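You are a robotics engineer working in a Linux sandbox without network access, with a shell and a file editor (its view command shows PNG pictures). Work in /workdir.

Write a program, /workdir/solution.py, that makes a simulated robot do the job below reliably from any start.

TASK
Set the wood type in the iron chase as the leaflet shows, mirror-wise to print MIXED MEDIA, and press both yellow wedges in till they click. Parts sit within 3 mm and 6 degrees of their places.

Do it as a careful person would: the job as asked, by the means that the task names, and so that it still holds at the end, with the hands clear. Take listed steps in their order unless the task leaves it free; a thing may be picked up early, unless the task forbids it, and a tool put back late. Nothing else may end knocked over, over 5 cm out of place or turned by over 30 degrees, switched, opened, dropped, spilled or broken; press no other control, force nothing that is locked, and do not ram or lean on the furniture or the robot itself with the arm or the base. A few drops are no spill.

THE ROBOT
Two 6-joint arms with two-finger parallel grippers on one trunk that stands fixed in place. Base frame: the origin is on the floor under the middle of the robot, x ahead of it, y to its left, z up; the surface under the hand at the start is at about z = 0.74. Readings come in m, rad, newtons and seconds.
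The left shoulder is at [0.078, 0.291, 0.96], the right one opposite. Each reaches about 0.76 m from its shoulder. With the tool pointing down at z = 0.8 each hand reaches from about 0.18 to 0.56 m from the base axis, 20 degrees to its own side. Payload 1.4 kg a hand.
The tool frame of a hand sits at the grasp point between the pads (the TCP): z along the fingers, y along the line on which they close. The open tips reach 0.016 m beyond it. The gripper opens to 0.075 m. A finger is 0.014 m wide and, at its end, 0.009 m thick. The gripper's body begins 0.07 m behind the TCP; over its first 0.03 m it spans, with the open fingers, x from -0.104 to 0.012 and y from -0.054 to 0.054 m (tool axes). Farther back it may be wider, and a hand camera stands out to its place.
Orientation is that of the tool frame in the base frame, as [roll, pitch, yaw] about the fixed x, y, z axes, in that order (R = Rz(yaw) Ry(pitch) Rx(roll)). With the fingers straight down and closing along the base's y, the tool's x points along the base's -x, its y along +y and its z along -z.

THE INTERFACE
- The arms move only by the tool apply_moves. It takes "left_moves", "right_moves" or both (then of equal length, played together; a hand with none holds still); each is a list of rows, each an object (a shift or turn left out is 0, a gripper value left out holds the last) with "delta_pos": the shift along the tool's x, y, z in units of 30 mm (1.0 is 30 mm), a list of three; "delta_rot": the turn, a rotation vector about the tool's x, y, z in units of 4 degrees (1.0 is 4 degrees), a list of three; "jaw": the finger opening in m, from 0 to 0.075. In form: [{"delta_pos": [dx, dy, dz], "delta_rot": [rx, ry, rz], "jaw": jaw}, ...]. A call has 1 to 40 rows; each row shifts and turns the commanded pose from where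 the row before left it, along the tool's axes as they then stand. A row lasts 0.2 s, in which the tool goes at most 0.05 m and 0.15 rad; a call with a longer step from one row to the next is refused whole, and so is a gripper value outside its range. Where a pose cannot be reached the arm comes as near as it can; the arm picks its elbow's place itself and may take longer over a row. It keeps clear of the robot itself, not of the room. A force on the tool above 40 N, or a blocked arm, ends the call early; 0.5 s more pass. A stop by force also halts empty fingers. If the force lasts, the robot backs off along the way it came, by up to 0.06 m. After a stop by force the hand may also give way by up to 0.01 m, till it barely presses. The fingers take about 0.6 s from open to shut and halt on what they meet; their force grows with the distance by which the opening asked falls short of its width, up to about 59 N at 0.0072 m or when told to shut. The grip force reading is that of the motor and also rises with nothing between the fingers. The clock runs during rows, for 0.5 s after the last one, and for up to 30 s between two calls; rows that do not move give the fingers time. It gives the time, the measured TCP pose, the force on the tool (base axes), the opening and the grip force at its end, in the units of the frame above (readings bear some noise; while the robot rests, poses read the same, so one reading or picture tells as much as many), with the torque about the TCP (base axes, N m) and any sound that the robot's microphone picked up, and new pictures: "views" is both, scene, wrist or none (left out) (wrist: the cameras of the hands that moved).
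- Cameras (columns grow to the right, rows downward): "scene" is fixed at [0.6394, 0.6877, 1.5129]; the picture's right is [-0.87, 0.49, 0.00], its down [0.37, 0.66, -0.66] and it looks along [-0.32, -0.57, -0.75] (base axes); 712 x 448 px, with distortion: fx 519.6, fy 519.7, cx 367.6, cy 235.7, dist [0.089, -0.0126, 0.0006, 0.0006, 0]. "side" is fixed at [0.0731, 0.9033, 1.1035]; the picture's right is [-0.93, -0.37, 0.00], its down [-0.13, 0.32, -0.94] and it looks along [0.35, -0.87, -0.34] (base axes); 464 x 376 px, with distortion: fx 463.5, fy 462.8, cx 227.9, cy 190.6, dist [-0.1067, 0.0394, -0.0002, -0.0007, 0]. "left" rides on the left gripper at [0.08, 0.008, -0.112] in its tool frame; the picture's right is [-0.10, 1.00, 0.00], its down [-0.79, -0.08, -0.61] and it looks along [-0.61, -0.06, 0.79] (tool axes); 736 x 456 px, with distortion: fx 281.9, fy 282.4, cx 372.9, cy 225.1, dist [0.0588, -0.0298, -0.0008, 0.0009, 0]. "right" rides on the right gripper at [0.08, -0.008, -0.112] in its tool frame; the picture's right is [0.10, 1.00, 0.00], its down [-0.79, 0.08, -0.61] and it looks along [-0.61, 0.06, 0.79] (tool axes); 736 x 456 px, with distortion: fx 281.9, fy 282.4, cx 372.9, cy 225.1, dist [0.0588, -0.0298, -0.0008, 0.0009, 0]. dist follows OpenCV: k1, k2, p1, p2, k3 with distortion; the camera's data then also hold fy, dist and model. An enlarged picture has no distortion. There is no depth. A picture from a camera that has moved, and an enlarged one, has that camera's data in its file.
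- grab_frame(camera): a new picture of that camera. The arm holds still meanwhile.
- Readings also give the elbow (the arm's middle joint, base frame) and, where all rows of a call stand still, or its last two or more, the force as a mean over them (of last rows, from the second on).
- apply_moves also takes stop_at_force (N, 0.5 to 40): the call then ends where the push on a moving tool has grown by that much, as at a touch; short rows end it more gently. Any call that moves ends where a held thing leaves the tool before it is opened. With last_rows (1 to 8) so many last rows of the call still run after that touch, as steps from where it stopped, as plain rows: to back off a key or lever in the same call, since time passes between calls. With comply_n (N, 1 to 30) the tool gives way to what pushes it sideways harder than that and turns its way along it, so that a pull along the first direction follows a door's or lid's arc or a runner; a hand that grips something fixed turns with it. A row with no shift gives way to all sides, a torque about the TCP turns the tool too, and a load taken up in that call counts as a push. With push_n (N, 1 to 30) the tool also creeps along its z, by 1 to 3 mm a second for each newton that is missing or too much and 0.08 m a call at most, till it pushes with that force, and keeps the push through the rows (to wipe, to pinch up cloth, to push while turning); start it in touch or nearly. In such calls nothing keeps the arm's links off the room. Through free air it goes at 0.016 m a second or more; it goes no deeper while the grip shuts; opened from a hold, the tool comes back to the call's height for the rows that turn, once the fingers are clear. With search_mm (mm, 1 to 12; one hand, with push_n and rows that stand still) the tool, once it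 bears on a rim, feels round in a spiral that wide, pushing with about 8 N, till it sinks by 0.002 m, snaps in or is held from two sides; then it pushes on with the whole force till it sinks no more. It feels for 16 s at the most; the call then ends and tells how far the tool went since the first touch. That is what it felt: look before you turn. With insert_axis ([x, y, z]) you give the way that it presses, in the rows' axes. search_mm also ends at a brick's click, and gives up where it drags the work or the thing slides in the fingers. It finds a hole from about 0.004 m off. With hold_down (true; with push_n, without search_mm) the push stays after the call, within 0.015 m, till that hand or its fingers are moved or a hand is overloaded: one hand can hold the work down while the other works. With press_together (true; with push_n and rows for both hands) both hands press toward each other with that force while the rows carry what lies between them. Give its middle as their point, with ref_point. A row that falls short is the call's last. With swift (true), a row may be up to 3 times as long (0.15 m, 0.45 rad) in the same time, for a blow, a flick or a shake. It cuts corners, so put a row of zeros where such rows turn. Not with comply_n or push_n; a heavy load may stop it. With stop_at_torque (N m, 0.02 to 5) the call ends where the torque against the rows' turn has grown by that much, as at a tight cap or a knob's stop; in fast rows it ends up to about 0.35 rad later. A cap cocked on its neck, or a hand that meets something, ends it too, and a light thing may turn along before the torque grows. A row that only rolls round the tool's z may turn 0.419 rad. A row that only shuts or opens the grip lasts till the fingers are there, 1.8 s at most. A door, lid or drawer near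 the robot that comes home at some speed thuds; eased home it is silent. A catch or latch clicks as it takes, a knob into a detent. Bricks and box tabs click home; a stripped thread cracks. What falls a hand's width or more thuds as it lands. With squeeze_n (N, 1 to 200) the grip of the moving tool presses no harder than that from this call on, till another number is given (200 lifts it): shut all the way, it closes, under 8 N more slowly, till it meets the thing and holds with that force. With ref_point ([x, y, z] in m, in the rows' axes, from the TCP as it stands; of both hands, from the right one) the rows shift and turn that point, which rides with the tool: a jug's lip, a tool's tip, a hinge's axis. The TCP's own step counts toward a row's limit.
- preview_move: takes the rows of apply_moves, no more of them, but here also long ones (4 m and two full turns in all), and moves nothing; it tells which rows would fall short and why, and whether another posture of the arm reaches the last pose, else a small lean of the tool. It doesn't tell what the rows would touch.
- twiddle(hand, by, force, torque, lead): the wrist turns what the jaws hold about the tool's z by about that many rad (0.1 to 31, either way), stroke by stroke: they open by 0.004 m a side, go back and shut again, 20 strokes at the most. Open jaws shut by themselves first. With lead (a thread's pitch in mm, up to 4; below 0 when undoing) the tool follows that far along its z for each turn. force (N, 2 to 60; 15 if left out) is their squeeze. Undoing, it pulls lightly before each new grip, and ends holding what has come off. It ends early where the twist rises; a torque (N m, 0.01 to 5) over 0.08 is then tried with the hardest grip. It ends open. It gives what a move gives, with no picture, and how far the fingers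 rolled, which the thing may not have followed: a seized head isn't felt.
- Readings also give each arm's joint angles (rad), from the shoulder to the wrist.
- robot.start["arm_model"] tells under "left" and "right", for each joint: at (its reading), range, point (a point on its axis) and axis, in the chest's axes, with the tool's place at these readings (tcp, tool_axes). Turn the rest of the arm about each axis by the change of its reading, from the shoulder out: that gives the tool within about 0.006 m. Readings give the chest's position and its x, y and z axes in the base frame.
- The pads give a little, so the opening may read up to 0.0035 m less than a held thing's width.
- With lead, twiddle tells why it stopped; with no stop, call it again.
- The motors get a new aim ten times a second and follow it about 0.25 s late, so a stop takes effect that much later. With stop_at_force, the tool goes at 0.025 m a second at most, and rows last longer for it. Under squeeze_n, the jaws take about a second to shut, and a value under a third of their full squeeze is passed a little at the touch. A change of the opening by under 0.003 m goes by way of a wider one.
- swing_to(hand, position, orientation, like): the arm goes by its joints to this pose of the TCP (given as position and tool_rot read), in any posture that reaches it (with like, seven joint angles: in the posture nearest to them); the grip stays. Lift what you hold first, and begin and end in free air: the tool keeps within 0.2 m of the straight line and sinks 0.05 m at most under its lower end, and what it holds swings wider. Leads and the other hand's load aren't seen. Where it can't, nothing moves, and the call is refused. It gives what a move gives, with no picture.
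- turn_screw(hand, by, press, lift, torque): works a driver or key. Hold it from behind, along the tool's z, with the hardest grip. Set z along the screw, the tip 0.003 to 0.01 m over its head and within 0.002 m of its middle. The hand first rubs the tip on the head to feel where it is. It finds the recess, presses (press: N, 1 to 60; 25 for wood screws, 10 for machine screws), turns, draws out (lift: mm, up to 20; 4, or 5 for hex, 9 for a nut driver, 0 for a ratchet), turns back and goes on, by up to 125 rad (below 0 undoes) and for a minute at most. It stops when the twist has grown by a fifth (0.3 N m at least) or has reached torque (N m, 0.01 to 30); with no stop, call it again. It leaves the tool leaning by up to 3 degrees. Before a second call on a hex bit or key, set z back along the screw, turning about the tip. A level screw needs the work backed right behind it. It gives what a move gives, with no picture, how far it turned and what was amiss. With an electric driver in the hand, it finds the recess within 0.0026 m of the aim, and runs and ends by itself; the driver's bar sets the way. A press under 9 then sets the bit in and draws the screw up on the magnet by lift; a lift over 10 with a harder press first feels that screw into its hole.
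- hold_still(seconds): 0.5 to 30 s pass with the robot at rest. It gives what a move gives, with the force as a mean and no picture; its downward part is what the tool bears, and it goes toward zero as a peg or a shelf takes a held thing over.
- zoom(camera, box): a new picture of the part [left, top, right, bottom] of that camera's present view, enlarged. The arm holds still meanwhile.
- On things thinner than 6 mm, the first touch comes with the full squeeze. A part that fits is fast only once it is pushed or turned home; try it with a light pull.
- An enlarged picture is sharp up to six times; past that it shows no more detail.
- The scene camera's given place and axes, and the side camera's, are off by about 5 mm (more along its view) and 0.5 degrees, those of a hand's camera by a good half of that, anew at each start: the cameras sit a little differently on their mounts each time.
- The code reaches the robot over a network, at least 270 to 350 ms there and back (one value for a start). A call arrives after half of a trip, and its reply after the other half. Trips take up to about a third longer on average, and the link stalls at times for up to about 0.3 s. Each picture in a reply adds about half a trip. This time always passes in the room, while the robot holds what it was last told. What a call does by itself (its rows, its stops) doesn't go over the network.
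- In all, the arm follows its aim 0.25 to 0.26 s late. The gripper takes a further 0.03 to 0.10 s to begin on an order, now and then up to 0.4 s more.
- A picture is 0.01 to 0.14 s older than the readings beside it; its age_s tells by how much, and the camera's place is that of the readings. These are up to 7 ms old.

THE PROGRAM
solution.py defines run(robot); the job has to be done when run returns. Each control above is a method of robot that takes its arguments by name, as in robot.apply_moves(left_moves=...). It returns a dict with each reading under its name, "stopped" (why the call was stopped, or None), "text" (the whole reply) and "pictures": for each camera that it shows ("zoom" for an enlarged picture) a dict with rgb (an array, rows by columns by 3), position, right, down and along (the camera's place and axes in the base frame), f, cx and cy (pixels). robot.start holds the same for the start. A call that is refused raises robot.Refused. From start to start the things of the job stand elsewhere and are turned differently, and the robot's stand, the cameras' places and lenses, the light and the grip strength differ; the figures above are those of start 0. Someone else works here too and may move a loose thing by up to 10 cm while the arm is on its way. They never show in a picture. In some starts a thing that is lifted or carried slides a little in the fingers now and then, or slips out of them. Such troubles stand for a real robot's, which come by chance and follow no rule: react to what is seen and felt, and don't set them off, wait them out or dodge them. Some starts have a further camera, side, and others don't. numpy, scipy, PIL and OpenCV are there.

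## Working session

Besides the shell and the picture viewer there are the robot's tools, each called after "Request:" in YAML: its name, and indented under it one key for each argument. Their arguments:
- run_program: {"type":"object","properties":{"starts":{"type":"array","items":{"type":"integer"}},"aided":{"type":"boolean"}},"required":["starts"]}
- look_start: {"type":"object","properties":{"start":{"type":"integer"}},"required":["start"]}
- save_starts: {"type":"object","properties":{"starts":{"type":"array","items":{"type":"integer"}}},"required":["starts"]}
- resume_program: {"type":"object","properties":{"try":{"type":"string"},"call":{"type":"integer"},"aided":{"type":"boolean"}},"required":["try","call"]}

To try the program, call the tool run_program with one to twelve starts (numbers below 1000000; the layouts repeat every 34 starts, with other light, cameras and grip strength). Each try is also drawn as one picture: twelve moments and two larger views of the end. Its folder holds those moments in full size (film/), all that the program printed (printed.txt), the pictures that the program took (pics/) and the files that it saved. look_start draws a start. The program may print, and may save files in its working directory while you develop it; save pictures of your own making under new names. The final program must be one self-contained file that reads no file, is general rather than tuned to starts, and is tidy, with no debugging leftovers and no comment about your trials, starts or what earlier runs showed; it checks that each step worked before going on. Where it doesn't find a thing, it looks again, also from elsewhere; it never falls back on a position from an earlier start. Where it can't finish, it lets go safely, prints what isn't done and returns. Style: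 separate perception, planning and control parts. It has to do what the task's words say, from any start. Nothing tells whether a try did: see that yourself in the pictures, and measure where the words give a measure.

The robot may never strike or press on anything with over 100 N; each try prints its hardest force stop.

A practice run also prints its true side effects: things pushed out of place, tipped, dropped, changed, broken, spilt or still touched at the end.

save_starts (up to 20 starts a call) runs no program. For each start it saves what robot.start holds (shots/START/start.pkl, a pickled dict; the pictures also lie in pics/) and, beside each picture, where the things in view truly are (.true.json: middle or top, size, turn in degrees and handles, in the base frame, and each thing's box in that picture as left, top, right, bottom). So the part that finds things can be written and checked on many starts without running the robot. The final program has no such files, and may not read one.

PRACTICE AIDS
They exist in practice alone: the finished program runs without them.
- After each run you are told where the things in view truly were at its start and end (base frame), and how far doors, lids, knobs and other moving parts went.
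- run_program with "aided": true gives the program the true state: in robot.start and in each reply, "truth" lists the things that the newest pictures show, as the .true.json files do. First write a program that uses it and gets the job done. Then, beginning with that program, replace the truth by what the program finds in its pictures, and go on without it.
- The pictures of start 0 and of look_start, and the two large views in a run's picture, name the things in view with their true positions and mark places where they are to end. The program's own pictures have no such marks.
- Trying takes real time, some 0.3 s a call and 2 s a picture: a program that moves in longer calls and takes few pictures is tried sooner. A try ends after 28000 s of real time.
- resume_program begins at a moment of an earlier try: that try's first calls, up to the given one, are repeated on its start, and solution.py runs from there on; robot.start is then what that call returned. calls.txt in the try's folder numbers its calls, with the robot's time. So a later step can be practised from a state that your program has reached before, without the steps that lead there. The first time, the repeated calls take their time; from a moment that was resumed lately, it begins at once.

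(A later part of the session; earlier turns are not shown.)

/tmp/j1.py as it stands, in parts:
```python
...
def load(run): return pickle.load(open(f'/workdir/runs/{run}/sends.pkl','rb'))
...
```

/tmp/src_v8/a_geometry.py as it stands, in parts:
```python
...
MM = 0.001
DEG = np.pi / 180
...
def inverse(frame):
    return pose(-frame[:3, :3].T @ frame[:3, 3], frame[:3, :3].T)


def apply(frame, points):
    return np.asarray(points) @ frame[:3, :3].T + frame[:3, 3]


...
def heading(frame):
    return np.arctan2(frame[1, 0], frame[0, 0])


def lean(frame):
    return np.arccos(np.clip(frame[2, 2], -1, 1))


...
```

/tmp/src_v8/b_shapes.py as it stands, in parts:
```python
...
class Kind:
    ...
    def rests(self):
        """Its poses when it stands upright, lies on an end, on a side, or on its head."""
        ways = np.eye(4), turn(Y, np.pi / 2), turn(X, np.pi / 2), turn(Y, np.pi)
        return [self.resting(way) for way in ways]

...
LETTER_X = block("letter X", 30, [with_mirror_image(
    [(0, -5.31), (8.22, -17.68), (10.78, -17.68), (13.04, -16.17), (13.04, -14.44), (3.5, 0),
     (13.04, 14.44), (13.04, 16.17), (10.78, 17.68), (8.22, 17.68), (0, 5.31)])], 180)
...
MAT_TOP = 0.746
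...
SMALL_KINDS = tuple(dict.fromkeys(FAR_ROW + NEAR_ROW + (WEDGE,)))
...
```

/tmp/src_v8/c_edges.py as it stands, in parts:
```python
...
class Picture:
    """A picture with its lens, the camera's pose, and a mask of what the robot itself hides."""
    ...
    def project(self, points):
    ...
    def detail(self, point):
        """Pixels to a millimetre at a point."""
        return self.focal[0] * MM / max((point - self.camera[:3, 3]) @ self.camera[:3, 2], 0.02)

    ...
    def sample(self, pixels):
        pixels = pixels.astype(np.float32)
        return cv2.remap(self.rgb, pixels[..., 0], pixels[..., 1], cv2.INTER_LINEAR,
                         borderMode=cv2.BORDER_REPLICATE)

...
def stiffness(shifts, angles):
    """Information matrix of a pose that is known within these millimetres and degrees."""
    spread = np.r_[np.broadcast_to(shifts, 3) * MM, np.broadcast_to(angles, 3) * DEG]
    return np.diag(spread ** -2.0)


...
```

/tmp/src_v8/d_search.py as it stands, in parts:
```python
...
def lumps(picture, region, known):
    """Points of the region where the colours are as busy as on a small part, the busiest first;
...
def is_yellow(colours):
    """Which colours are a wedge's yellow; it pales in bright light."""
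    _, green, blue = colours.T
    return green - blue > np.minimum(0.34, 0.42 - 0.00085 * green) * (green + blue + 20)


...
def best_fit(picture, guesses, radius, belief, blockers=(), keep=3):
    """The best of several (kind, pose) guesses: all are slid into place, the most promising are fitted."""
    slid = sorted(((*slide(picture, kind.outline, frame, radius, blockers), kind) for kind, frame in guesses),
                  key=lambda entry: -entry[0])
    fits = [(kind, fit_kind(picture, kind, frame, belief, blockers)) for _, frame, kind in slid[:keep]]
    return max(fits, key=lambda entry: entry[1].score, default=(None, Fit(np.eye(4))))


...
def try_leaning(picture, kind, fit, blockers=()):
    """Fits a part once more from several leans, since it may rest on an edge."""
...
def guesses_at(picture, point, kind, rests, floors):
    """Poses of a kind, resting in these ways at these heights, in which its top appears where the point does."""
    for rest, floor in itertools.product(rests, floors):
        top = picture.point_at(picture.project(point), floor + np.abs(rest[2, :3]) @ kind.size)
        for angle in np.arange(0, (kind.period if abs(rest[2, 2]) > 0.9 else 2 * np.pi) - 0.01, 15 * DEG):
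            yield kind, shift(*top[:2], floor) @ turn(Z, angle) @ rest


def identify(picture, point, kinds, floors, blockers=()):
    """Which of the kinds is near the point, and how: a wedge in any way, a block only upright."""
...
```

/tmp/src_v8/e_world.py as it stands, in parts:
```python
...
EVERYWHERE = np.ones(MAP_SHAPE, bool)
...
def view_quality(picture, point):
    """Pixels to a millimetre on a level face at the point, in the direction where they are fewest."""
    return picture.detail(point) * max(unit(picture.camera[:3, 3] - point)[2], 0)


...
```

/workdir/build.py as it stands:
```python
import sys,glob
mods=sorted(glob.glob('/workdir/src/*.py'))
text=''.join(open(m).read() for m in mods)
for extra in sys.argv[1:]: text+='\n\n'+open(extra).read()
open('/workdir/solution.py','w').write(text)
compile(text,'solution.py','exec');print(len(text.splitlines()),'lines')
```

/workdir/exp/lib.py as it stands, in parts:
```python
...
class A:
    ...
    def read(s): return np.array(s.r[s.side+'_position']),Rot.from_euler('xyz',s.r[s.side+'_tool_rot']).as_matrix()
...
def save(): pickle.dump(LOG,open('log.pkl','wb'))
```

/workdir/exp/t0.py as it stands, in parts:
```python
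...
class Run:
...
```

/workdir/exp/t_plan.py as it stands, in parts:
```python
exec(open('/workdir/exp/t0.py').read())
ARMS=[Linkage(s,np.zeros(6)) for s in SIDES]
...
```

Request:
run_program:
  starts: [20,21,22,23,24]

```text
start 20: the program ran to its end; ended at 1067 s after 463 calls; force stops 0; side effects: none; picture: runs/033_start20/film.png
truly, at the start (base frame, m): iron chase middle [0.427, 0.042, 0.754], turned -90.0 degrees; letter m block middle [0.323, 0.272, 0.757], turned 166.0 degrees; letter i block middle [0.309, -0.016, 0.755], turned -80.0 degrees; letter x block middle [0.393, 0.418, 0.758], turned -58.0 degrees; letter e block middle [0.547, -0.33, 0.758], turned 32.0 degrees; letter d block middle [0.442, 0.258, 0.758], turned 85.0 degrees; red diamond block middle [0.395, -0.282, 0.758], turned 78.0 degrees; blue star block middle [0.598, -0.239, 0.758], turned 177.0 degrees; letter m block middle [0.607, 0.189, 0.758], turned 72.0 degrees; letter e block middle [0.464, -0.352, 0.757], turned -130.0 degrees; letter d block middle [0.502, 0.454, 0.752], turned -92.0 degrees; letter i block middle [0.442, -0.117, 0.758], turned -176.0 degrees; letter a block middle [0.545, 0.115, 0.758], turned -14.0 degrees; spacing bar middle [0.563, -0.023, 0.752], turned -110.0 degrees; yellow wedge middle [0.333, 0.081, 0.756], turned 171.0 degrees; yellow wedge middle [0.337, -0.209, 0.756], turned -178.0 degrees
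truly, at the end (base frame, m): iron chase middle [0.427, 0.042, 0.754], turned -90.0 degrees; letter m block middle [0.457, -0.034, 0.763], turned -90.0 degrees; letter i block middle [0.457, -0.007, 0.763], turned -90.0 degrees; letter x block middle [0.457, 0.016, 0.763], turned 90.0 degrees; letter e block middle [0.398, 0.028, 0.763], turned -90.0 degrees; letter d block middle [0.457, 0.07, 0.763], turned -90.0 degrees; red diamond block middle [0.457, 0.102, 0.763], turned 90.0 degrees; blue star block middle [0.398, -0.036, 0.763], turned -90.0 degrees; letter m block middle [0.398, -0.003, 0.763], turned -90.0 degrees; letter e block middle [0.457, 0.044, 0.763], turned -90.0 degrees; letter d block middle [0.398, 0.054, 0.763], turned -90.0 degrees; letter i block middle [0.398, 0.077, 0.763], turned -90.0 degrees; letter a block middle [0.398, 0.102, 0.763], turned -90.0 degrees; spacing bar middle [0.427, 0.043, 0.757], turned -90.0 degrees; yellow wedge middle [0.457, 0.128, 0.762], turned 90.0 degrees; yellow wedge middle [0.398, 0.128, 0.762], turned -90.0 degrees
Setback: the letter D is not where it was.
Setback: the red diamond has slipped from the fingers.
Setback: what seemed a red diamond is something else.
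The type is set and both wedges have clicked.

start 21: the program ran to its end; ended at 493 s after 163 calls; force stops 0; side effects: none; picture: runs/033_start21/film.png
truly, at the start (base frame, m): iron chase middle [0.432, 0.1, 0.754], turned -90.0 degrees; letter m block middle [0.604, 0.21, 0.758], turned -78.0 degrees; letter i block middle [0.469, -0.041, 0.758], turned -70.0 degrees; letter x block middle [0.321, 0.36, 0.756], turned 150.0 degrees; letter e block middle [0.418, -0.289, 0.758], turned -120.0 degrees; letter d block middle [0.315, 0.268, 0.755], turned 158.0 degrees; red diamond block middle [0.554, -0.278, 0.758], turned -95.0 degrees; blue star block middle [0.51, -0.159, 0.758], turned -65.0 degrees; letter m block middle [0.627, 0.314, 0.758], turned 164.0 degrees; letter e block middle [0.625, -0.219, 0.758], turned 148.0 degrees; letter d block middle [0.423, 0.277, 0.758], turned -44.0 degrees; letter i block middle [0.304, -0.043, 0.752], turned 142.0 degrees; letter a block middle [0.426, 0.451, 0.758], turned 80.0 degrees; spacing bar middle [0.599, 0.061, 0.752], turned -102.0 degrees; yellow wedge middle [0.524, 0.462, 0.756], turned -159.0 degrees; yellow wedge middle [0.458, -0.134, 0.756], turned -156.0 degrees
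truly, at the end (base frame, m): iron chase middle [0.432, 0.1, 0.754], turned -90.0 degrees; letter m block middle [0.461, 0.024, 0.763], turned -90.0 degrees; letter i block middle [0.469, -0.041, 0.758], turned -69.0 degrees; letter x block middle [0.321, 0.36, 0.756], turned 150.0 degrees; letter e block middle [0.418, -0.289, 0.758], turned -120.0 degrees; letter d block middle [0.315, 0.268, 0.755], turned 158.0 degrees; red diamond block middle [0.554, -0.278, 0.758], turned -95.0 degrees; blue star block middle [0.51, -0.159, 0.758], turned -65.0 degrees; letter m block middle [0.627, 0.314, 0.758], turned 164.0 degrees; letter e block middle [0.625, -0.219, 0.758], turned 149.0 degrees; letter d block middle [0.423, 0.277, 0.758], turned -44.0 degrees; letter i block middle [0.462, 0.051, 0.763], turned 90.0 degrees; letter a block middle [0.426, 0.451, 0.758], turned 80.0 degrees; spacing bar middle [0.599, 0.061, 0.752], turned -102.0 degrees; yellow wedge middle [0.524, 0.462, 0.756], turned -159.0 degrees; yellow wedge middle [0.458, -0.134, 0.756], turned -156.0 degrees
Stopped, since no letter X is to be seen.
Not done: letter X (far row), letter E (far row), letter D (far row), red diamond (far row), spacing bar (middle row), blue star (near row), letter M (near row), letter E (near row), letter D (near row), letter I (near row), letter A (near row), yellow wedge (far row), yellow wedge (near row).

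start 22: the program ran to its end; ended at 883 s after 425 calls; force stops 0; side effects: none; picture: runs/033_start22/film.png
truly, at the start (base frame, m): iron chase middle [0.382, 0.05, 0.754], turned -90.0 degrees; letter m block middle [0.502, 0.273, 0.758], turned -118.0 degrees; letter i block middle [0.415, -0.11, 0.758], turned 175.0 degrees; letter x block middle [0.458, 0.374, 0.758], turned 166.0 degrees; letter e block middle [0.254, -0.035, 0.752], turned -170.0 degrees; letter d block middle [0.345, 0.377, 0.758], turned -57.0 degrees; red diamond block middle [0.525, -0.261, 0.758], turned 73.0 degrees; blue star block middle [0.496, -0.066, 0.758], turned -155.0 degrees; letter m block middle [0.564, 0.338, 0.758], turned -84.0 degrees; letter e block middle [0.416, -0.283, 0.758], turned 74.0 degrees; letter d block middle [0.277, 0.146, 0.757], turned 155.0 degrees; letter i block middle [0.541, 0.05, 0.758], turned 53.0 degrees; letter a block middle [0.44, 0.247, 0.758], turned 92.0 degrees; spacing bar middle [0.566, -0.092, 0.752], turned -96.0 degrees; yellow wedge middle [0.558, 0.184, 0.756], turned 36.0 degrees; yellow wedge middle [0.287, -0.269, 0.756], turned 47.0 degrees
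truly, at the end (base frame, m): iron chase middle [0.382, 0.05, 0.754], turned -90.0 degrees; letter m block middle [0.412, -0.026, 0.763], turned -90.0 degrees; letter i block middle [0.412, 0.0, 0.763], turned -90.0 degrees; letter x block middle [0.412, 0.024, 0.763], turned 90.0 degrees; letter e block middle [0.353, 0.035, 0.763], turned -90.0 degrees; letter d block middle [0.412, 0.078, 0.763], turned -90.0 degrees; red diamond block middle [0.412, 0.109, 0.763], turned 90.0 degrees; blue star block middle [0.353, -0.029, 0.763], turned -90.0 degrees; letter m block middle [0.353, 0.005, 0.763], turned -90.0 degrees; letter e block middle [0.412, 0.051, 0.763], turned -90.0 degrees; letter d block middle [0.353, 0.062, 0.763], turned -90.0 degrees; letter i block middle [0.353, 0.084, 0.763], turned 90.0 degrees; letter a block middle [0.353, 0.11, 0.763], turned -90.0 degrees; spacing bar middle [0.383, 0.05, 0.757], turned -90.0 degrees; yellow wedge middle [0.412, 0.135, 0.762], turned -90.0 degrees; yellow wedge middle [0.353, 0.135, 0.762], turned 90.0 degrees
Setback: the letter I does not sit right.
The type is set and both wedges have clicked.

start 23: the program ran to its end; ended at 1171 s after 505 calls; force stops 0; side effects: none; picture: runs/033_start23/film.png
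truly, at the start (base frame, m): iron chase middle [0.462, 0.057, 0.754], turned -92.0 degrees; letter m block middle [0.572, 0.354, 0.758], turned -117.0 degrees; letter i block middle [0.406, -0.315, 0.758], turned -63.0 degrees; letter x block middle [0.473, 0.465, 0.755], turned -42.0 degrees; letter e block middle [0.58, -0.083, 0.758], turned 78.0 degrees; letter d block middle [0.641, 0.219, 0.758], turned 112.0 degrees; red diamond block middle [0.374, -0.19, 0.758], turned -165.0 degrees; blue star block middle [0.71, -0.207, 0.752], turned -12.0 degrees; letter m block middle [0.427, 0.258, 0.758], turned -88.0 degrees; letter e block middle [0.578, 0.058, 0.758], turned -172.0 degrees; letter d block middle [0.361, -0.077, 0.758], turned -43.0 degrees; letter i block middle [0.462, -0.158, 0.758], turned 36.0 degrees; letter a block middle [0.574, 0.272, 0.758], turned 177.0 degrees; spacing bar middle [0.654, -0.013, 0.752], turned 90.0 degrees; yellow wedge middle [0.372, 0.24, 0.756], turned -76.0 degrees; yellow wedge middle [0.65, -0.249, 0.756], turned 43.0 degrees
truly, at the end (base frame, m): iron chase middle [0.463, 0.057, 0.754], turned -92.0 degrees; letter m block middle [0.432, 0.013, 0.763], turned -92.0 degrees; letter i block middle [0.434, 0.092, 0.763], turned 88.0 degrees; letter x block middle [0.491, 0.03, 0.763], turned -92.0 degrees; letter e block middle [0.433, 0.043, 0.763], turned -92.0 degrees; letter d block middle [0.434, 0.07, 0.763], turned -92.0 degrees; red diamond block middle [0.494, 0.115, 0.763], turned -92.0 degrees; blue star block middle [0.431, -0.02, 0.763], turned 88.0 degrees; letter m block middle [0.49, -0.02, 0.763], turned -92.0 degrees; letter e block middle [0.492, 0.058, 0.763], turned -92.0 degrees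; letter d block middle [0.493, 0.084, 0.763], turned -92.0 degrees; letter i block middle [0.491, 0.007, 0.763], turned 88.0 degrees; letter a block middle [0.436, 0.118, 0.763], turned -93.0 degrees; spacing bar middle [0.463, 0.056, 0.757], turned 88.0 degrees; yellow wedge middle [0.495, 0.141, 0.762], turned 89.0 degrees; yellow wedge middle [0.436, 0.143, 0.762], turned -93.0 degrees
Setback: the fingers do not get around the spacing bar.
Setback: no grip is found for the blue star.
Setback: the blue star lies otherwise than thought.
The type is set and both wedges have clicked.

start 24: the program ran to its end; ended at 838 s after 388 calls; force stops 0; side effects: none; picture: runs/033_start24/film.png
truly, at the start (base frame, m): iron chase middle [0.374, 0.076, 0.754], turned -90.0 degrees; letter m block middle [0.537, 0.298, 0.758], turned 60.0 degrees; letter i block middle [0.471, 0.047, 0.758], turned -163.0 degrees; letter x block middle [0.255, 0.409, 0.755], turned -26.0 degrees; letter e block middle [0.428, -0.298, 0.758], turned -4.0 degrees; letter d block middle [0.426, 0.425, 0.758], turned -117.0 degrees; red diamond block middle [0.535, -0.058, 0.758], turned -12.0 degrees; blue star block middle [0.27, 0.076, 0.757], turned 83.0 degrees; letter m block middle [0.409, 0.286, 0.758], turned 107.0 degrees; letter e block middle [0.472, -0.225, 0.758], turned -154.0 degrees; letter d block middle [0.278, 0.274, 0.758], turned -153.0 degrees; letter i block middle [0.301, -0.089, 0.758], turned 33.0 degrees; letter a block middle [0.491, 0.44, 0.758], turned -40.0 degrees; spacing bar middle [0.519, 0.075, 0.752], turned -88.0 degrees; yellow wedge middle [0.335, 0.414, 0.756], turned 116.0 degrees; yellow wedge middle [0.548, -0.267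, 0.756], turned -50.0 degrees
truly, at the end (base frame, m): iron chase middle [0.374, 0.076, 0.754], turned -90.0 degrees; letter m block middle [0.345, 0.031, 0.763], turned -90.0 degrees; letter i block middle [0.345, 0.111, 0.763], turned 90.0 degrees; letter x block middle [0.404, 0.05, 0.763], turned -90.0 degrees; letter e block middle [0.345, 0.062, 0.763], turned -90.0 degrees; letter d block middle [0.345, 0.088, 0.763], turned -90.0 degrees; red diamond block middle [0.404, 0.135, 0.763], turned 89.0 degrees; blue star block middle [0.344, -0.002, 0.763], turned 90.0 degrees; letter m block middle [0.404, 0.0, 0.763], turned -90.0 degrees; letter e block middle [0.404, 0.077, 0.763], turned -90.0 degrees; letter d block middle [0.404, 0.104, 0.763], turned -90.0 degrees; letter i block middle [0.404, 0.026, 0.763], turned 90.0 degrees; letter a block middle [0.345, 0.136, 0.763], turned -90.0 degrees; spacing bar middle [0.375, 0.076, 0.757], turned -91.0 degrees; yellow wedge middle [0.404, 0.161, 0.762], turned -90.0 degrees; yellow wedge middle [0.346, 0.162, 0.762], turned 89.0 degrees
The type is set and both wedges have clicked.
```

View /workdir/runs/033_start21/film.png

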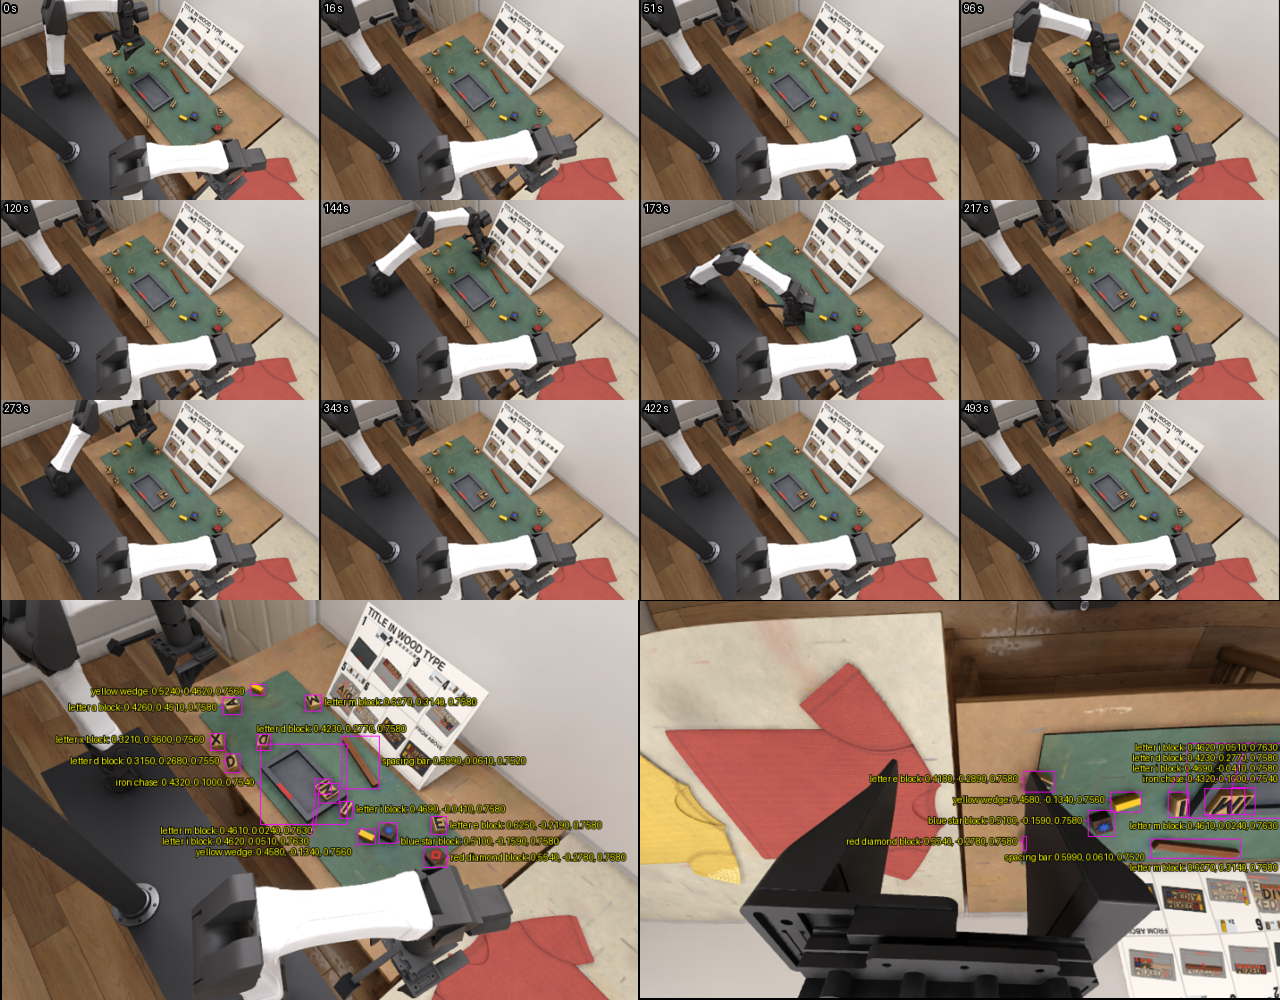

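```bash
cd /workdir; ls runs/033_start21 runs/033_start21/pics | head -150 | tr '\n' ' '; cat exp/t0.py; cat runs/033_start21/pics/$(ls runs/033_start21/pics | grep json | tail -1)
```

```text
runs/033_start21: calls.txt film film.png pics printed.txt solution.py  runs/033_start21/pics: 000_left.json 000_left.png 000_right.json 000_right.png 000_scene.json 000_scene.png 000_side.json 000_side.png 004_left.json 004_left.png 006_zoom.json 006_zoom.png 007_zoom.json 007_zoom.png 009_left.json 009_left.png 010_zoom.json 010_zoom.png 011_zoom.json 011_zoom.png 015_right.json 015_right.png 016_zoom.json 016_zoom.png 017_zoom.json 017_zoom.png 020_right.json 020_right.png 021_zoom.json 021_zoom.png 022_zoom.json 022_zoom.png 026_zoom.json 026_zoom.png 030_zoom.json 030_zoom.png 034_zoom.json 034_zoom.png 038_zoom.json 038_zoom.png 041_zoom.json 041_zoom.png 045_zoom.json 045_zoom.png 048_zoom.json 048_zoom.png 051_zoom.json 051_zoom.png 054_zoom.json 054_zoom.png 058_zoom.json 058_zoom.png 061_zoom.json 061_zoom.png 063_zoom.json 063_zoom.png 066_zoom.json 066_zoom.png 070_zoom.json 070_zoom.png 072_zoom.json 072_zoom.png 077_zoom.json 077_zoom.png 079_zoom.json 079_zoom.png 083_zoom.json 083_zoom.png 086_zoom.json 086_zoom.png 088_zoom.json 088_zoom.png 091_zoom.json 091_zoom.png 096_zoom.json 096_zoom.png 099_zoom.json 099_zoom.png 102_zoom.json 102_zoom.png 106_zoom.json 106_zoom.png 108_zoom.json 108_zoom.png 112_zoom.json 112_zoom.png 115_zoom.json 115_zoom.png 118_zoom.json 118_zoom.png 121_zoom.json 121_zoom.png 123_zoom.json 123_zoom.png 126_zoom.json 126_zoom.png 129_zoom.json 129_zoom.png 132_zoom.json 132_zoom.png 134_zoom.json 134_zoom.png 136_zoom.json 136_zoom.png 139_zoom.json 139_zoom.png 144_zoom.json 144_zoom.png 146_zoom.json 146_zoom.png 150_zoom.json 150_zoom.png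 152_zoom.json 152_zoom.png 155_zoom.json 155_zoom.png 157_zoom.json 157_zoom.png 160_zoom.json 160_zoom.png 163_zoom.json 163_zoom.png 165_zoom.json 165_zoom.png 167_zoom.json 167_zoom.png 170_zoom.json 170_zoom.png 174_zoom.json 174_zoom.png 177_zoom.json 177_zoom.png 180_zoom.json 180_zoom.png 182_zoom.json 182_zoom.png 184_zoom.json 184_zoom.png 186_zoom.json 186_zoom.png 190_zoom.json import glob,pickle,sys,time
sys.path.insert(0,'/workdir');from truth import things,start
for m in sorted(glob.glob('/workdir/src/*.py')): exec(open(m).read())
exec(open('/workdir/exp/mont.py').read())
np.set_printoptions(precision=1,suppress=True,linewidth=200)
U=np.r_[[1e3]*3,[1/DEG]*3]
def kind_of(name):
    for k in SMALL_KINDS+(BAR,CHASE):
        if k.name.lower() in name: return k
def true_frame(t):
    k=kind_of(t['name']);h=k.size[2]+(.002 if 'block' in t['name'] else 0)
    return shift(*t['centre'])@turn(Z,t['yaw']*DEG)@shift(z=-h/2)
def true_things(st): return [(kind_of(t['name']),true_frame(t),t) for t in things(st) if kind_of(t['name'])]
def draw(pic,items,s=1,im=None):
    if im is None: im=cv2.resize(np.clip(255*(pic.rgb/255)**.8,0,255).astype(np.uint8),None,fx=s,fy=s,interpolation=cv2.INTER_CUBIC)
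    for o,f,*c in items:
        for p in visible_edges(pic,o,f).pixel: cv2.circle(im,tuple((((p+.5)*s-.5)*16).astype(int).tolist()),12,c[0] if c else (0,255,0),-1,cv2.LINE_AA,4)
    return im
def mkpic(data,side,joints,gap,mount,offsets):
    p=Picture(data);T=forward(side,joints+offsets);p.camera=T@mount;p.hide([apply(T,h) for h in hand_hulls(gap)]);return p
def load_rec(st,use=(0,1,3,4)):
    R=pickle.load(open(f'/workdir/runs/011_start{st}/rec.pkl','rb'));s=R['start'];off,F=pickle.load(open('/tmp/cal.pkl','rb'))[st]
    M={side:find_mount(s['pictures'][side],side,s[side+'_finger_gap']).frame for side in SIDES}
    P=[[mkpic(d,v['side'],v['joints'],v['gap'],M[v['side']],off[v['side']]) for d in v['pics']] for v in R['views']]
    TH=true_things(st);C=[f for k,f,_ in TH if k is CHASE][0];G=F@inverse(C)
    return P,Table([P[i][0] for i in use]),F,[(k,G@f,t) for k,f,t in TH]
import json
from PIL import Image
KINDS={k.name:k for k in SMALL_KINDS+(BAR,)}
class Run:
    def __init__(s,name):
        s.dir=glob.glob(f'/workdir/runs/{name}')[0];D=pickle.load(open(s.dir+'/shots.pkl','rb'));s.shots={d['call']:d for d in D['shots']}
        s.table=Table.__new__(Table);s.table.__dict__.update(D['table'] or {})
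    def pic(s,call):
        d=s.shots[call];f=sorted([g for g in glob.glob(f'{s.dir}/pics/*.png') if '/000_' not in g],key=lambda g:int(g.split('/')[-1].split('_')[0]))[list(s.shots).index(call)-len(s.shots)];J=json.load(open(f[:-4]+'.json'));J['rgb']=np.array(Image.open(f).convert('RGB'))
        p=Picture(J);p.camera=d['camera'];p.hide([apply(d['tool'],h) for h in hand_hulls(d["gap"])]+[PLATFORM_TOP]);return p
    def world(s,call):
        d=s.shots[call];W=World(s.table,d['chase']);W.parts=[Part(KINDS[n],f,q,None if pl is None else PLACES[pl]) for n,f,q,pl in d['parts']];return W
def draw_fit(pic,outline,frame,blockers=(),im=None):
    if im is None: im=np.clip(255*(pic.rgb/255)**.8,0,255).astype(np.uint8)
    e=visible_edges(pic,outline,frame,blockers)
    if len(e.index)<2: return im
    o,s=find_edges(pic,e,1.2);a=np.minimum(s/.6,1)*np.exp(-.5*(o/.8)**2)
    for p,v in zip(e.pixel,a): cv2.circle(im,tuple((p*16).astype(int).tolist()),22,(int(255*min(1,2-2*v)),int(255*min(1,2*v)),0),-1,cv2.LINE_AA,4)
    return im
def blockers_at(R,c):
    d=R.shots[c];W=R.world(c);bl=[q.box(-.7*MM) for q in W.parts if q.place]
    if .01<d['gap']<.041:
        prev=[k for k in R.shots if k<c][-1];q=min(W.loose(),key=lambda q:np.linalg.norm(q.middle()-apply(R.shots[prev]['tool'],FINGERTIP)))
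        bl.append(q.kind.box(d['tool']@inverse(R.shots[prev]['tool'])@q.frame,-.7*MM))
    return bl
{"position": [0.4751, -0.2613, 0.913], "right": [0.8387, 0.536, -0.0962], "down": [0.3055, -0.3166, 0.898], "along": [0.4509, -0.7826, -0.4293], "f": 459.7, "cx": 373.2, "cy": 356.9, "age_s": 0.045}
```

```bash
cd /workdir; cat > /tmp/v1.py <<'E'
exec(open('/workdir/exp/t0.py').read())
import os
run,P=sys.argv[1],np.array(eval(sys.argv[2]))
ims=[]
for f in sorted(glob.glob(f'/workdir/runs/{run}/pics/*.png')):
    if 'scene' in f or 'side' in f: continue
    J=json.load(open(f[:-4]+'.json'));J['rgb']=np.array(Image.open(f).convert('RGB'));p=Picture(J)
    if apply(inverse(p.camera),P)[2]<.03: continue
    u=p.project(P);h,w=p.hidden.shape
    if -20<u[0]<w+20 and -20<u[1]<h+20:
        r=int(70*p.detail(P));im=cv2.copyMakeBorder(J['rgb'],r+30,r+30,r+30,r+30,cv2.BORDER_CONSTANT);x,y=(u+r+30).astype(int)
        c=cv2.resize(im[y-r:y+r,x-r:x+r],(240,240),interpolation=cv2.INTER_CUBIC);cv2.putText(c,os.path.basename(f)[:-4]+' q%.1f'%view_quality(p,P),(3,14),0,.45,(255,255,0));ims.append(c)
print(len(ims))
ims+=[np.zeros_like(ims[0])]*(-len(ims)%6)
Image.fromarray(np.vstack([np.hstack(ims[i:i+6]) for i in range(0,len(ims),6)])).save('/tmp/v1.png')
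E
python3 /tmp/v1.py 033_start21 "(.321,.36,.765)"
```

```text
14
```

View /tmp/v1.png

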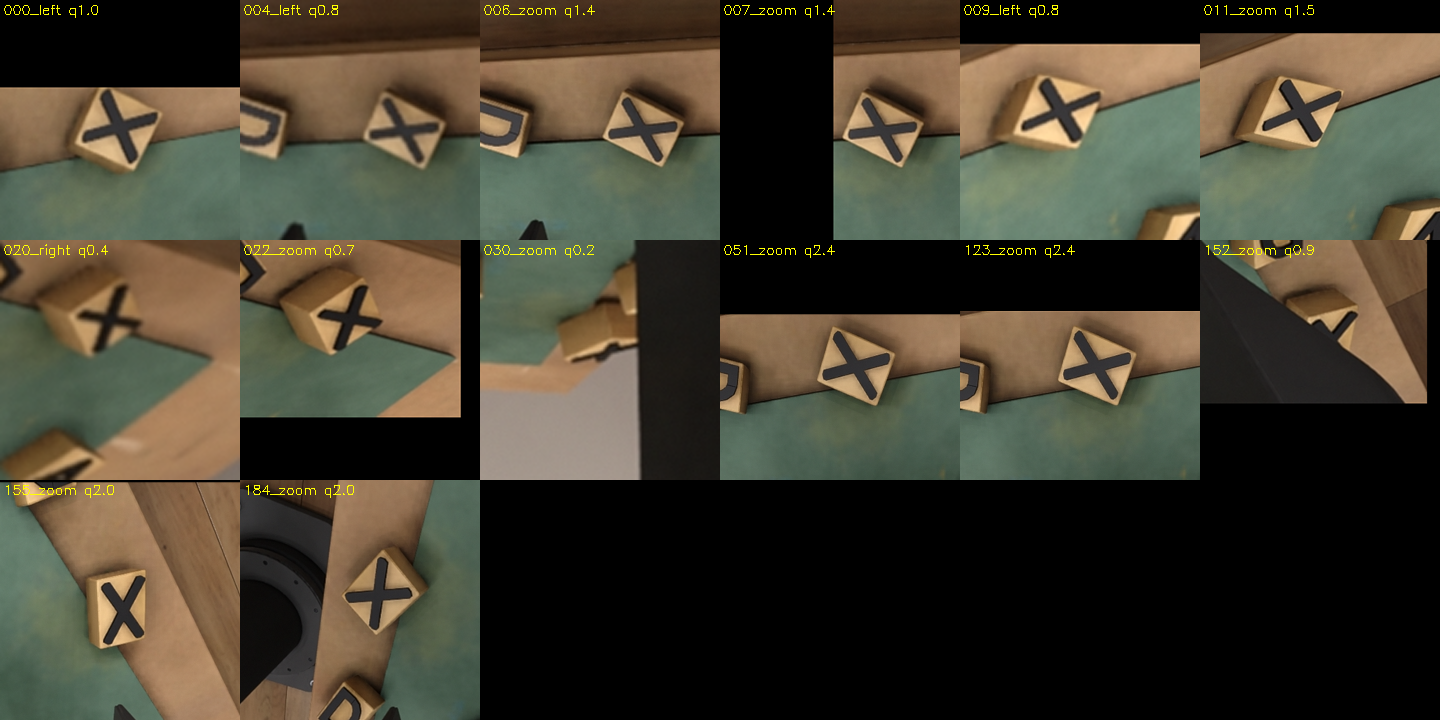

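```bash
cd /workdir; cat > /tmp/v2.py <<'E'
exec(open('/workdir/exp/t0.py').read())
run='033_start21';P=np.array((.321,.36,.766))
for n in ('006','007','011','051','123','155','184'):
    f=f'/workdir/runs/{run}/pics/{n}_zoom.png'
    J=json.load(open(f[:-4]+'.json'));J['rgb']=np.array(Image.open(f).convert('RGB'));p=Picture(J)
    L=[q for q in lumps(p,EVERYWHERE,[]) if np.linalg.norm(q-P)<.035]
    for q in L:
        around = q + np.c_[np.reshape(np.indices((7, 7)).T - 3, (-1, 2)) * 3 * MM, np.full(49, -5 * MM)]
        c=p.sample(p.project(around)[None])[0]
        k,fit=identify(p,q,SMALL_KINDS,[MAT_TOP-MM])
        g=list(guesses_at(p,q,LETTER_X,LETTER_X.rests()[:1],[MAT_TOP-MM]));k2,f2=best_fit(p,g,14*MM,stiffness(6,6),keep=4);f3=try_leaning(p,LETTER_X,f2)
        print(n,q*1e3,'yellow',is_yellow(c).mean().round(2),k and k.name,round(fit.score,2),round(fit.share,2),'| X',round(f2.score,2),round(f3.score,2),round(lean(f3.frame)/DEG), c[np.argsort(c[:,0])[[-2,-8,-14]]].round().tolist())
E
python3 /tmp/v2.py
```

```text
006 [327.5 385.  766. ] yellow 0.0 letter X 0.87 1.0 | X 0.87 0.96 19 [[206.0, 173.0, 129.0], [178.0, 146.0, 107.0], [167.0, 134.0, 93.0]]
007 [327.5 385.  766. ] yellow 0.0 letter X 0.91 1.0 | X 0.91 0.95 22 [[212.0, 178.0, 133.0], [187.0, 151.0, 105.0], [173.0, 137.0, 97.0]]
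011 [315.  347.5 766. ] yellow 0.0 letter X 0.9 1.0 | X 0.66 0.9 15 [[237.0, 202.0, 149.0], [225.0, 190.0, 141.0], [199.0, 167.0, 122.0]]
051 [327.5 370.  766. ] yellow 0.0 letter X 0.83 1.0 | X 0.83 0.98 15 [[207.0, 173.0, 127.0], [187.0, 151.0, 105.0], [168.0, 141.0, 106.0]]
123 [327.5 370.  766. ] yellow 0.0 letter X 0.86 1.0 | X 0.86 0.99 15 [[214.0, 179.0, 131.0], [195.0, 158.0, 110.0], [179.0, 147.0, 107.0]]
155 [325. 365. 766.] yellow 0.0 letter X 0.93 1.0 | X 0.93 0.93 15 [[237.0, 198.0, 143.0], [221.0, 183.0, 132.0], [208.0, 173.0, 123.0]]
184 [332.5 367.5 766. ] yellow 0.0 letter X 0.92 1.0 | X 0.92 0.92 13 [[197.0, 164.0, 119.0], [181.0, 151.0, 110.0], [168.0, 134.0, 94.0]]
```

```bash
cd /workdir; python3 build.py exp/dev.py
```

```text
2436 lines
```

Request:
run_program:
  starts: [21]
  aided: true

```text
start 21: the program ran to its end; ended at 486 s after 164 calls; force stops 0; side effects: none; picture: runs/034_start21/film.png
truly, at the start (base frame, m): iron chase middle [0.432, 0.1, 0.754], turned -90.0 degrees; letter m block middle [0.604, 0.21, 0.758], turned -78.0 degrees; letter i block middle [0.469, -0.041, 0.758], turned -70.0 degrees; letter x block middle [0.321, 0.36, 0.756], turned 150.0 degrees; letter e block middle [0.418, -0.289, 0.758], turned -120.0 degrees; letter d block middle [0.315, 0.268, 0.755], turned 158.0 degrees; red diamond block middle [0.554, -0.278, 0.758], turned -95.0 degrees; blue star block middle [0.51, -0.159, 0.758], turned -65.0 degrees; letter m block middle [0.627, 0.314, 0.758], turned 164.0 degrees; letter e block middle [0.625, -0.219, 0.758], turned 148.0 degrees; letter d block middle [0.423, 0.277, 0.758], turned -44.0 degrees; letter i block middle [0.304, -0.043, 0.752], turned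 142.0 degrees; letter a block middle [0.426, 0.451, 0.758], turned 80.0 degrees; spacing bar middle [0.599, 0.061, 0.752], turned -102.0 degrees; yellow wedge middle [0.524, 0.462, 0.756], turned -159.0 degrees; yellow wedge middle [0.458, -0.134, 0.756], turned -156.0 degrees
truly, at the end (base frame, m): iron chase middle [0.432, 0.1, 0.754], turned -90.0 degrees; letter m block middle [0.462, 0.024, 0.763], turned -90.0 degrees; letter i block middle [0.469, -0.041, 0.758], turned -69.0 degrees; letter x block middle [0.321, 0.36, 0.756], turned 150.0 degrees; letter e block middle [0.418, -0.289, 0.758], turned -120.0 degrees; letter d block middle [0.315, 0.268, 0.755], turned 158.0 degrees; red diamond block middle [0.554, -0.278, 0.758], turned -95.0 degrees; blue star block middle [0.51, -0.159, 0.758], turned -65.0 degrees; letter m block middle [0.627, 0.314, 0.758], turned 164.0 degrees; letter e block middle [0.625, -0.219, 0.758], turned 149.0 degrees; letter d block middle [0.423, 0.277, 0.758], turned -44.0 degrees; letter i block middle [0.462, 0.051, 0.763], turned 90.0 degrees; letter a block middle [0.426, 0.451, 0.758], turned 80.0 degrees; spacing bar middle [0.599, 0.061, 0.752], turned -102.0 degrees; yellow wedge middle [0.524, 0.462, 0.756], turned -159.0 degrees; yellow wedge middle [0.458, -0.134, 0.756], turned -156.0 degrees
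Setback: the yellow wedge lies otherwise than thought.
Stopped, since no letter X is to be seen.
Not done: letter X (far row), letter E (far row), letter D (far row), red diamond (far row), spacing bar (middle row), blue star (near row), letter M (near row), letter E (near row), letter D (near row), letter I (near row), letter A (near row), yellow wedge (far row), yellow wedge (near row).
```

```bash
cd /workdir; grep -n 'admit\|identify\|forget\|search\|calibrate\|letter X' runs/034_start21/log.txt | cut -c1-200 | head -70; cat > /tmp/v3.py <<'E'
exec(open('/workdir/exp/t0.py').read())
R=Run('034_start21');c=list(R.shots)[-1]
for n,f,q,pl in R.shots[c]['parts']: print(n,f[:3,3]*1e3,round(lean(f)/DEG),round(q,2),pl)
print(R.table.mat[:3,3],heading(R.table.mat)/DEG,R.table.half)
E
python3 /tmp/v3.py
```

```text
10:#20 calibrate -> 3 sightings [2.1 -0.4 0.1 3.1 -0.7 -2.6] [2.3 -1.4 0.1 -2.8 -0.6 0.2] (426.6 112.7 746.1 | 0.0 -0.0 y-87.6)
16:#25 calibrate -> 9 sightings [3.7 0.6 -0.5 3.2 -0.5 -3.3] [2.9 0.6 -1.5 -3.1 -0.6 0.2] (430.9 122.5 745.1 | 0.0 -0.0 y-86.9)
17:#25 admit -> spacing bar score 0.75 share 0.62 (369.6 141.4 746.6 | -5.3 0.2 y-86.6) ADDED
18:#25 identify -> letter D 0.92 1.00 (306.8 280.6 739.6 | 10.2 20.8 y161.4)
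19:#25 admit -> letter D score 0.92 share 1.00 (306.8 280.6 739.6 | 10.2 20.8 y161.4) ADDED
20:#25 identify -> letter I 0.73 1.00 (311.3 -27.0 743.3 | -2.1 -0.4 y146.8)
21:#25 admit -> letter I score 0.73 share 1.00 (311.3 -27.0 743.3 | -2.1 -0.4 y146.8) ADDED
22:#25 identify -> letter D 0.94 1.00 (414.3 298.7 743.2 | 0.3 -1.9 y-40.8)
23:#25 admit -> letter D score 0.94 share 1.00 (414.3 298.7 743.2 | 0.3 -1.9 y-40.8) ADDED
24:#25 identify -> letter I 0.63 0.87 (465.1 175.3 749.7 | 5.7 3.4 y8.1)
25:#25 identify -> letter I 0.91 0.70 (471.9 -23.3 744.1 | -2.6 -0.7 y111.0)
26:#25 admit -> letter I score 0.91 share 0.70 (471.9 -23.3 744.1 | -2.6 -0.7 y111.0) ADDED
27:#25 identify -> letter E 0.87 0.64 (434.9 -272.6 742.1 | 0.2 -1.3 y-117.4)
28:#25 admit -> letter E score 0.87 share 0.64 (434.9 -272.6 742.1 | 0.2 -1.3 y-117.4) ADDED
29:#25 identify -> yellow wedge 0.74 1.00 (466.7 -114.6 763.6 | 1.6 4.0 y-151.2)
30:#25 admit -> yellow wedge score 0.74 share 1.00 (466.7 -114.6 763.6 | 1.6 4.0 y-151.2) ADDED
31:#25 identify -> red diamond 0.93 0.67 (572.5 -250.5 744.4 | -0.0 -0.5 y88.7)
32:#25 admit -> red diamond score 0.93 share 0.67 (572.5 -250.5 744.4 | -0.0 -0.5 y88.7) ADDED
34:#25 search
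42:#28 measure -> SET letter X score 0.03 share 0.38 change [5.6 -1.9 0.1 0. -0.1 0. ]
60:#31 measure -> SET letter X score 0.06 share 0.84 change [-6.3 -7.2 -0.3 0.4 -0.6 0.6]
74:#33 identify -> letter E 0.83 1.00 (645.3 -192.7 744.0 | 0.5 -0.6 y150.7)
75:#33 admit -> letter E score 0.83 share 1.00 (645.3 -192.7 744.0 | 0.5 -0.6 y150.7) ADDED
76:#33 identify -> blue star 0.82 0.98 (524.5 -136.2 745.9 | 0.4 0.1 y117.7)
77:#33 admit -> blue star score 0.82 share 0.98 (524.5 -136.2 745.9 | 0.4 0.1 y117.7) ADDED
101:#44 measure -> SET letter X score 0.06 share 0.85 change [-2.6 -2.4 -0.2 0.3 -0.1 0.2]
106:#44 identify -> letter M 0.94 0.89 (600.9 242.1 745.1 | -0.1 -0.3 y-74.7)
107:#44 admit -> letter M score 0.94 share 0.89 (600.9 242.1 745.1 | -0.1 -0.3 y-74.7) ADDED
108:#44 identify -> letter M 0.87 1.00 (618.5 348.8 744.9 | -0.1 0.4 y167.1)
109:#44 admit -> letter M score 0.87 share 1.00 (618.5 348.8 744.9 | -0.1 0.4 y167.1) ADDED
115:#46 forget -> spacing bar inchase(-22.2 -60.2 1.5 | -5.3 0.2 y0.3) TRUE(39.0 167.0 -0.5 | tilt 0 y-12)
116:#46 measure -> SET letter X score 0.10 share 0.30 change [0.6 -6.9 -0.4 0.3 0.3 -0.1]
128:#48 measure -> SET letter X score 0.17 share 0.19 change [5.8 -6.1 -1. 0.2 -0.2 0.2]
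147:#53 identify -> yellow wedge 0.93 1.00 (469.1 -110.4 743.4 | -0.4 0.1 y27.0)
156:#56 identify -> letter M 0.91 1.00 (598.5 242.9 745.3 | 0.3 -0.1 y-75.0)
186:#71 measure -> SET letter X score 0.10 share 0.92 change [5. 1.9 -0.2 1.6 0.7 -0.8]
197:#73 identify -> letter I 0.77 1.00 (311.6 -30.6 743.1 | -1.4 0.2 y146.7)
228:#89 measure -> SET letter X score 0.12 share 0.93 change [1.5 -2.3 -0.6 -0.4 -0.3 0.4]
234:#89 advance ==== 2 letter X cpu 50
235:#89 search
242:#91 measure -> SET letter X score 0.26 share 0.91 change [16.2 0.3 -0.3 1.9 -0.5 0.4]
250:#91 admit -> spacing bar score 0.98 share 0.85 (613.5 90.9 740.8 | -2.9 0.5 y81.6) ADDED
257:#94 measure -> SET letter X score 0.06 share 0.61 change [4.5 -6.7 0.4 0.3 -0.5 0.4]
262:#94 identify -> letter A 0.72 0.29 (461.4 47.2 748.8 | 13.2 1.1 y92.4)
269:#96 identify -> letter A 0.65 0.42 (463.7 75.5 750.5 | -2.4 5.1 y111.0)
270:#96 identify -> letter X 0.61 0.89 (626.8 32.7 743.0 | 9.9 -17.9 y150.8)
294:#107 measure -> SET letter X score 0.21 share 0.90 change [15.6 0.2 -1. 0.1 -0.4 0.4]
300:#107 identify -> letter A 0.63 0.28 (458.5 56.3 753.3 | 9.9 4.5 y64.8)
306:#109 measure -> SET letter X score 0.12 share 0.30 change [1.2 -6.9 -0.2 0.3 0.5 -0.2]
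313:#109 identify -> letter X 0.78 0.11 (473.0 45.2 750.3 | -0.2 -19.3 y91.5)
318:#111 measure -> SET letter X score 0.12 share 0.28 change [-5.2 -7.2 0.2 0.7 0.4 -0.1]
333:#115 measure -> SET letter X score 0.22 share 0.90 change [18. -0.3 0.7 0.5 0.5 0. ]
346:#118 measure -> SET letter X score 0.12 share 0.85 change [1.9 0.9 -0.7 -0.2 0.3 0. ]
351:#118 identify_fallen -> letter X 0.66 0.46 (376.7 101.9 760.5 | 0.7 -88.6 y-144.6) z[-1. -0.1 -0. ]
352:#118 identify_fallen -> letter A 0.63 0.45 (376.5 98.7 761.8 | 0.8 -88.4 y-145.4) z[-1. -0.1 -0. ]
358:#120 measure -> SET letter X score 0.88 share 0.07 change [22.9 -2.5 -7.4 -0.2 -10.4 1.9]
369:#122 identify_fallen -> letter X 0.67 0.32 (506.9 -299.0 766.4 | 1.2 -0.1 y92.4) z[0. 0. -1.]
370:#122 identify_fallen -> letter A 0.65 0.31 (506.8 -300.5 766.3 | -1.2 0.1 y-87.6) z[0. 0. -1.]
388:#131 measure -> SET letter X score 0.00 share 0.00 change [0. 0. 0. 0. 0. 0.]
399:#133 measure -> SET letter X score 0.24 share 1.00 change [16.3 0.1 0.1 1.5 -1. 0.5]
418:#139 measure -> SET letter X score 0.24 share 1.00 change [15.9 -0.6 0.9 0.3 -0.5 0.7]
431:#142 measure -> SET letter X score 0.17 share 0.95 change [14.9 0.4 -0.5 0.4 0. 0.6]
465:#157 measure -> SET letter X score 0.15 share 0.93 change [-4.2 3.9 2.3 0. 1.1 1. ]
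469:#157 identify -> letter A 0.69 0.55 (468.4 58.2 747.8 | 4.2 10.2 y-65.4)
476:#159 measure -> SET letter X score 0.26 share 1.00 change [16.3 0.1 0.2 0.3 -0.2 0.2]
489:#163 measure -> SET letter X score 0.37 share 0.32 change [14.6 -1. 0.4 -0.3 -0.3 -0.4]
495:#163 !! Stuck no letter X is to be seen
letter D [308.6 285.3 742.2] 17 2.0 None
letter I [465.6  74.6 749.5] 1 1.89 1
letter D [414.3 298.3 744.4] 2 2.31 None
letter I [480.9 -19.2 746.5] 4 2.17 None
letter E [ 439.  -273.4  740.7] 1 1.41 None
yellow wedge [ 470.  -114.2  744. ] 0 1.97 None
red diamond [ 573.6 -253.9  744.3] 1 1.31 None
letter E [ 642.9 -191.3  742.1] 1 0.92 None
blue star [ 523.3 -137.   743.8] 1 2.77 None
letter M [466.5  46.8 750.6] 1 1.79 0
letter M [617.5 350.  744.3] 0 1.3 None
spacing bar [606.   85.9 743.2] 2 1.9 None
[ 0.5 -0.   0.7] 3.1798269748687726 [0.2 0.2]
```

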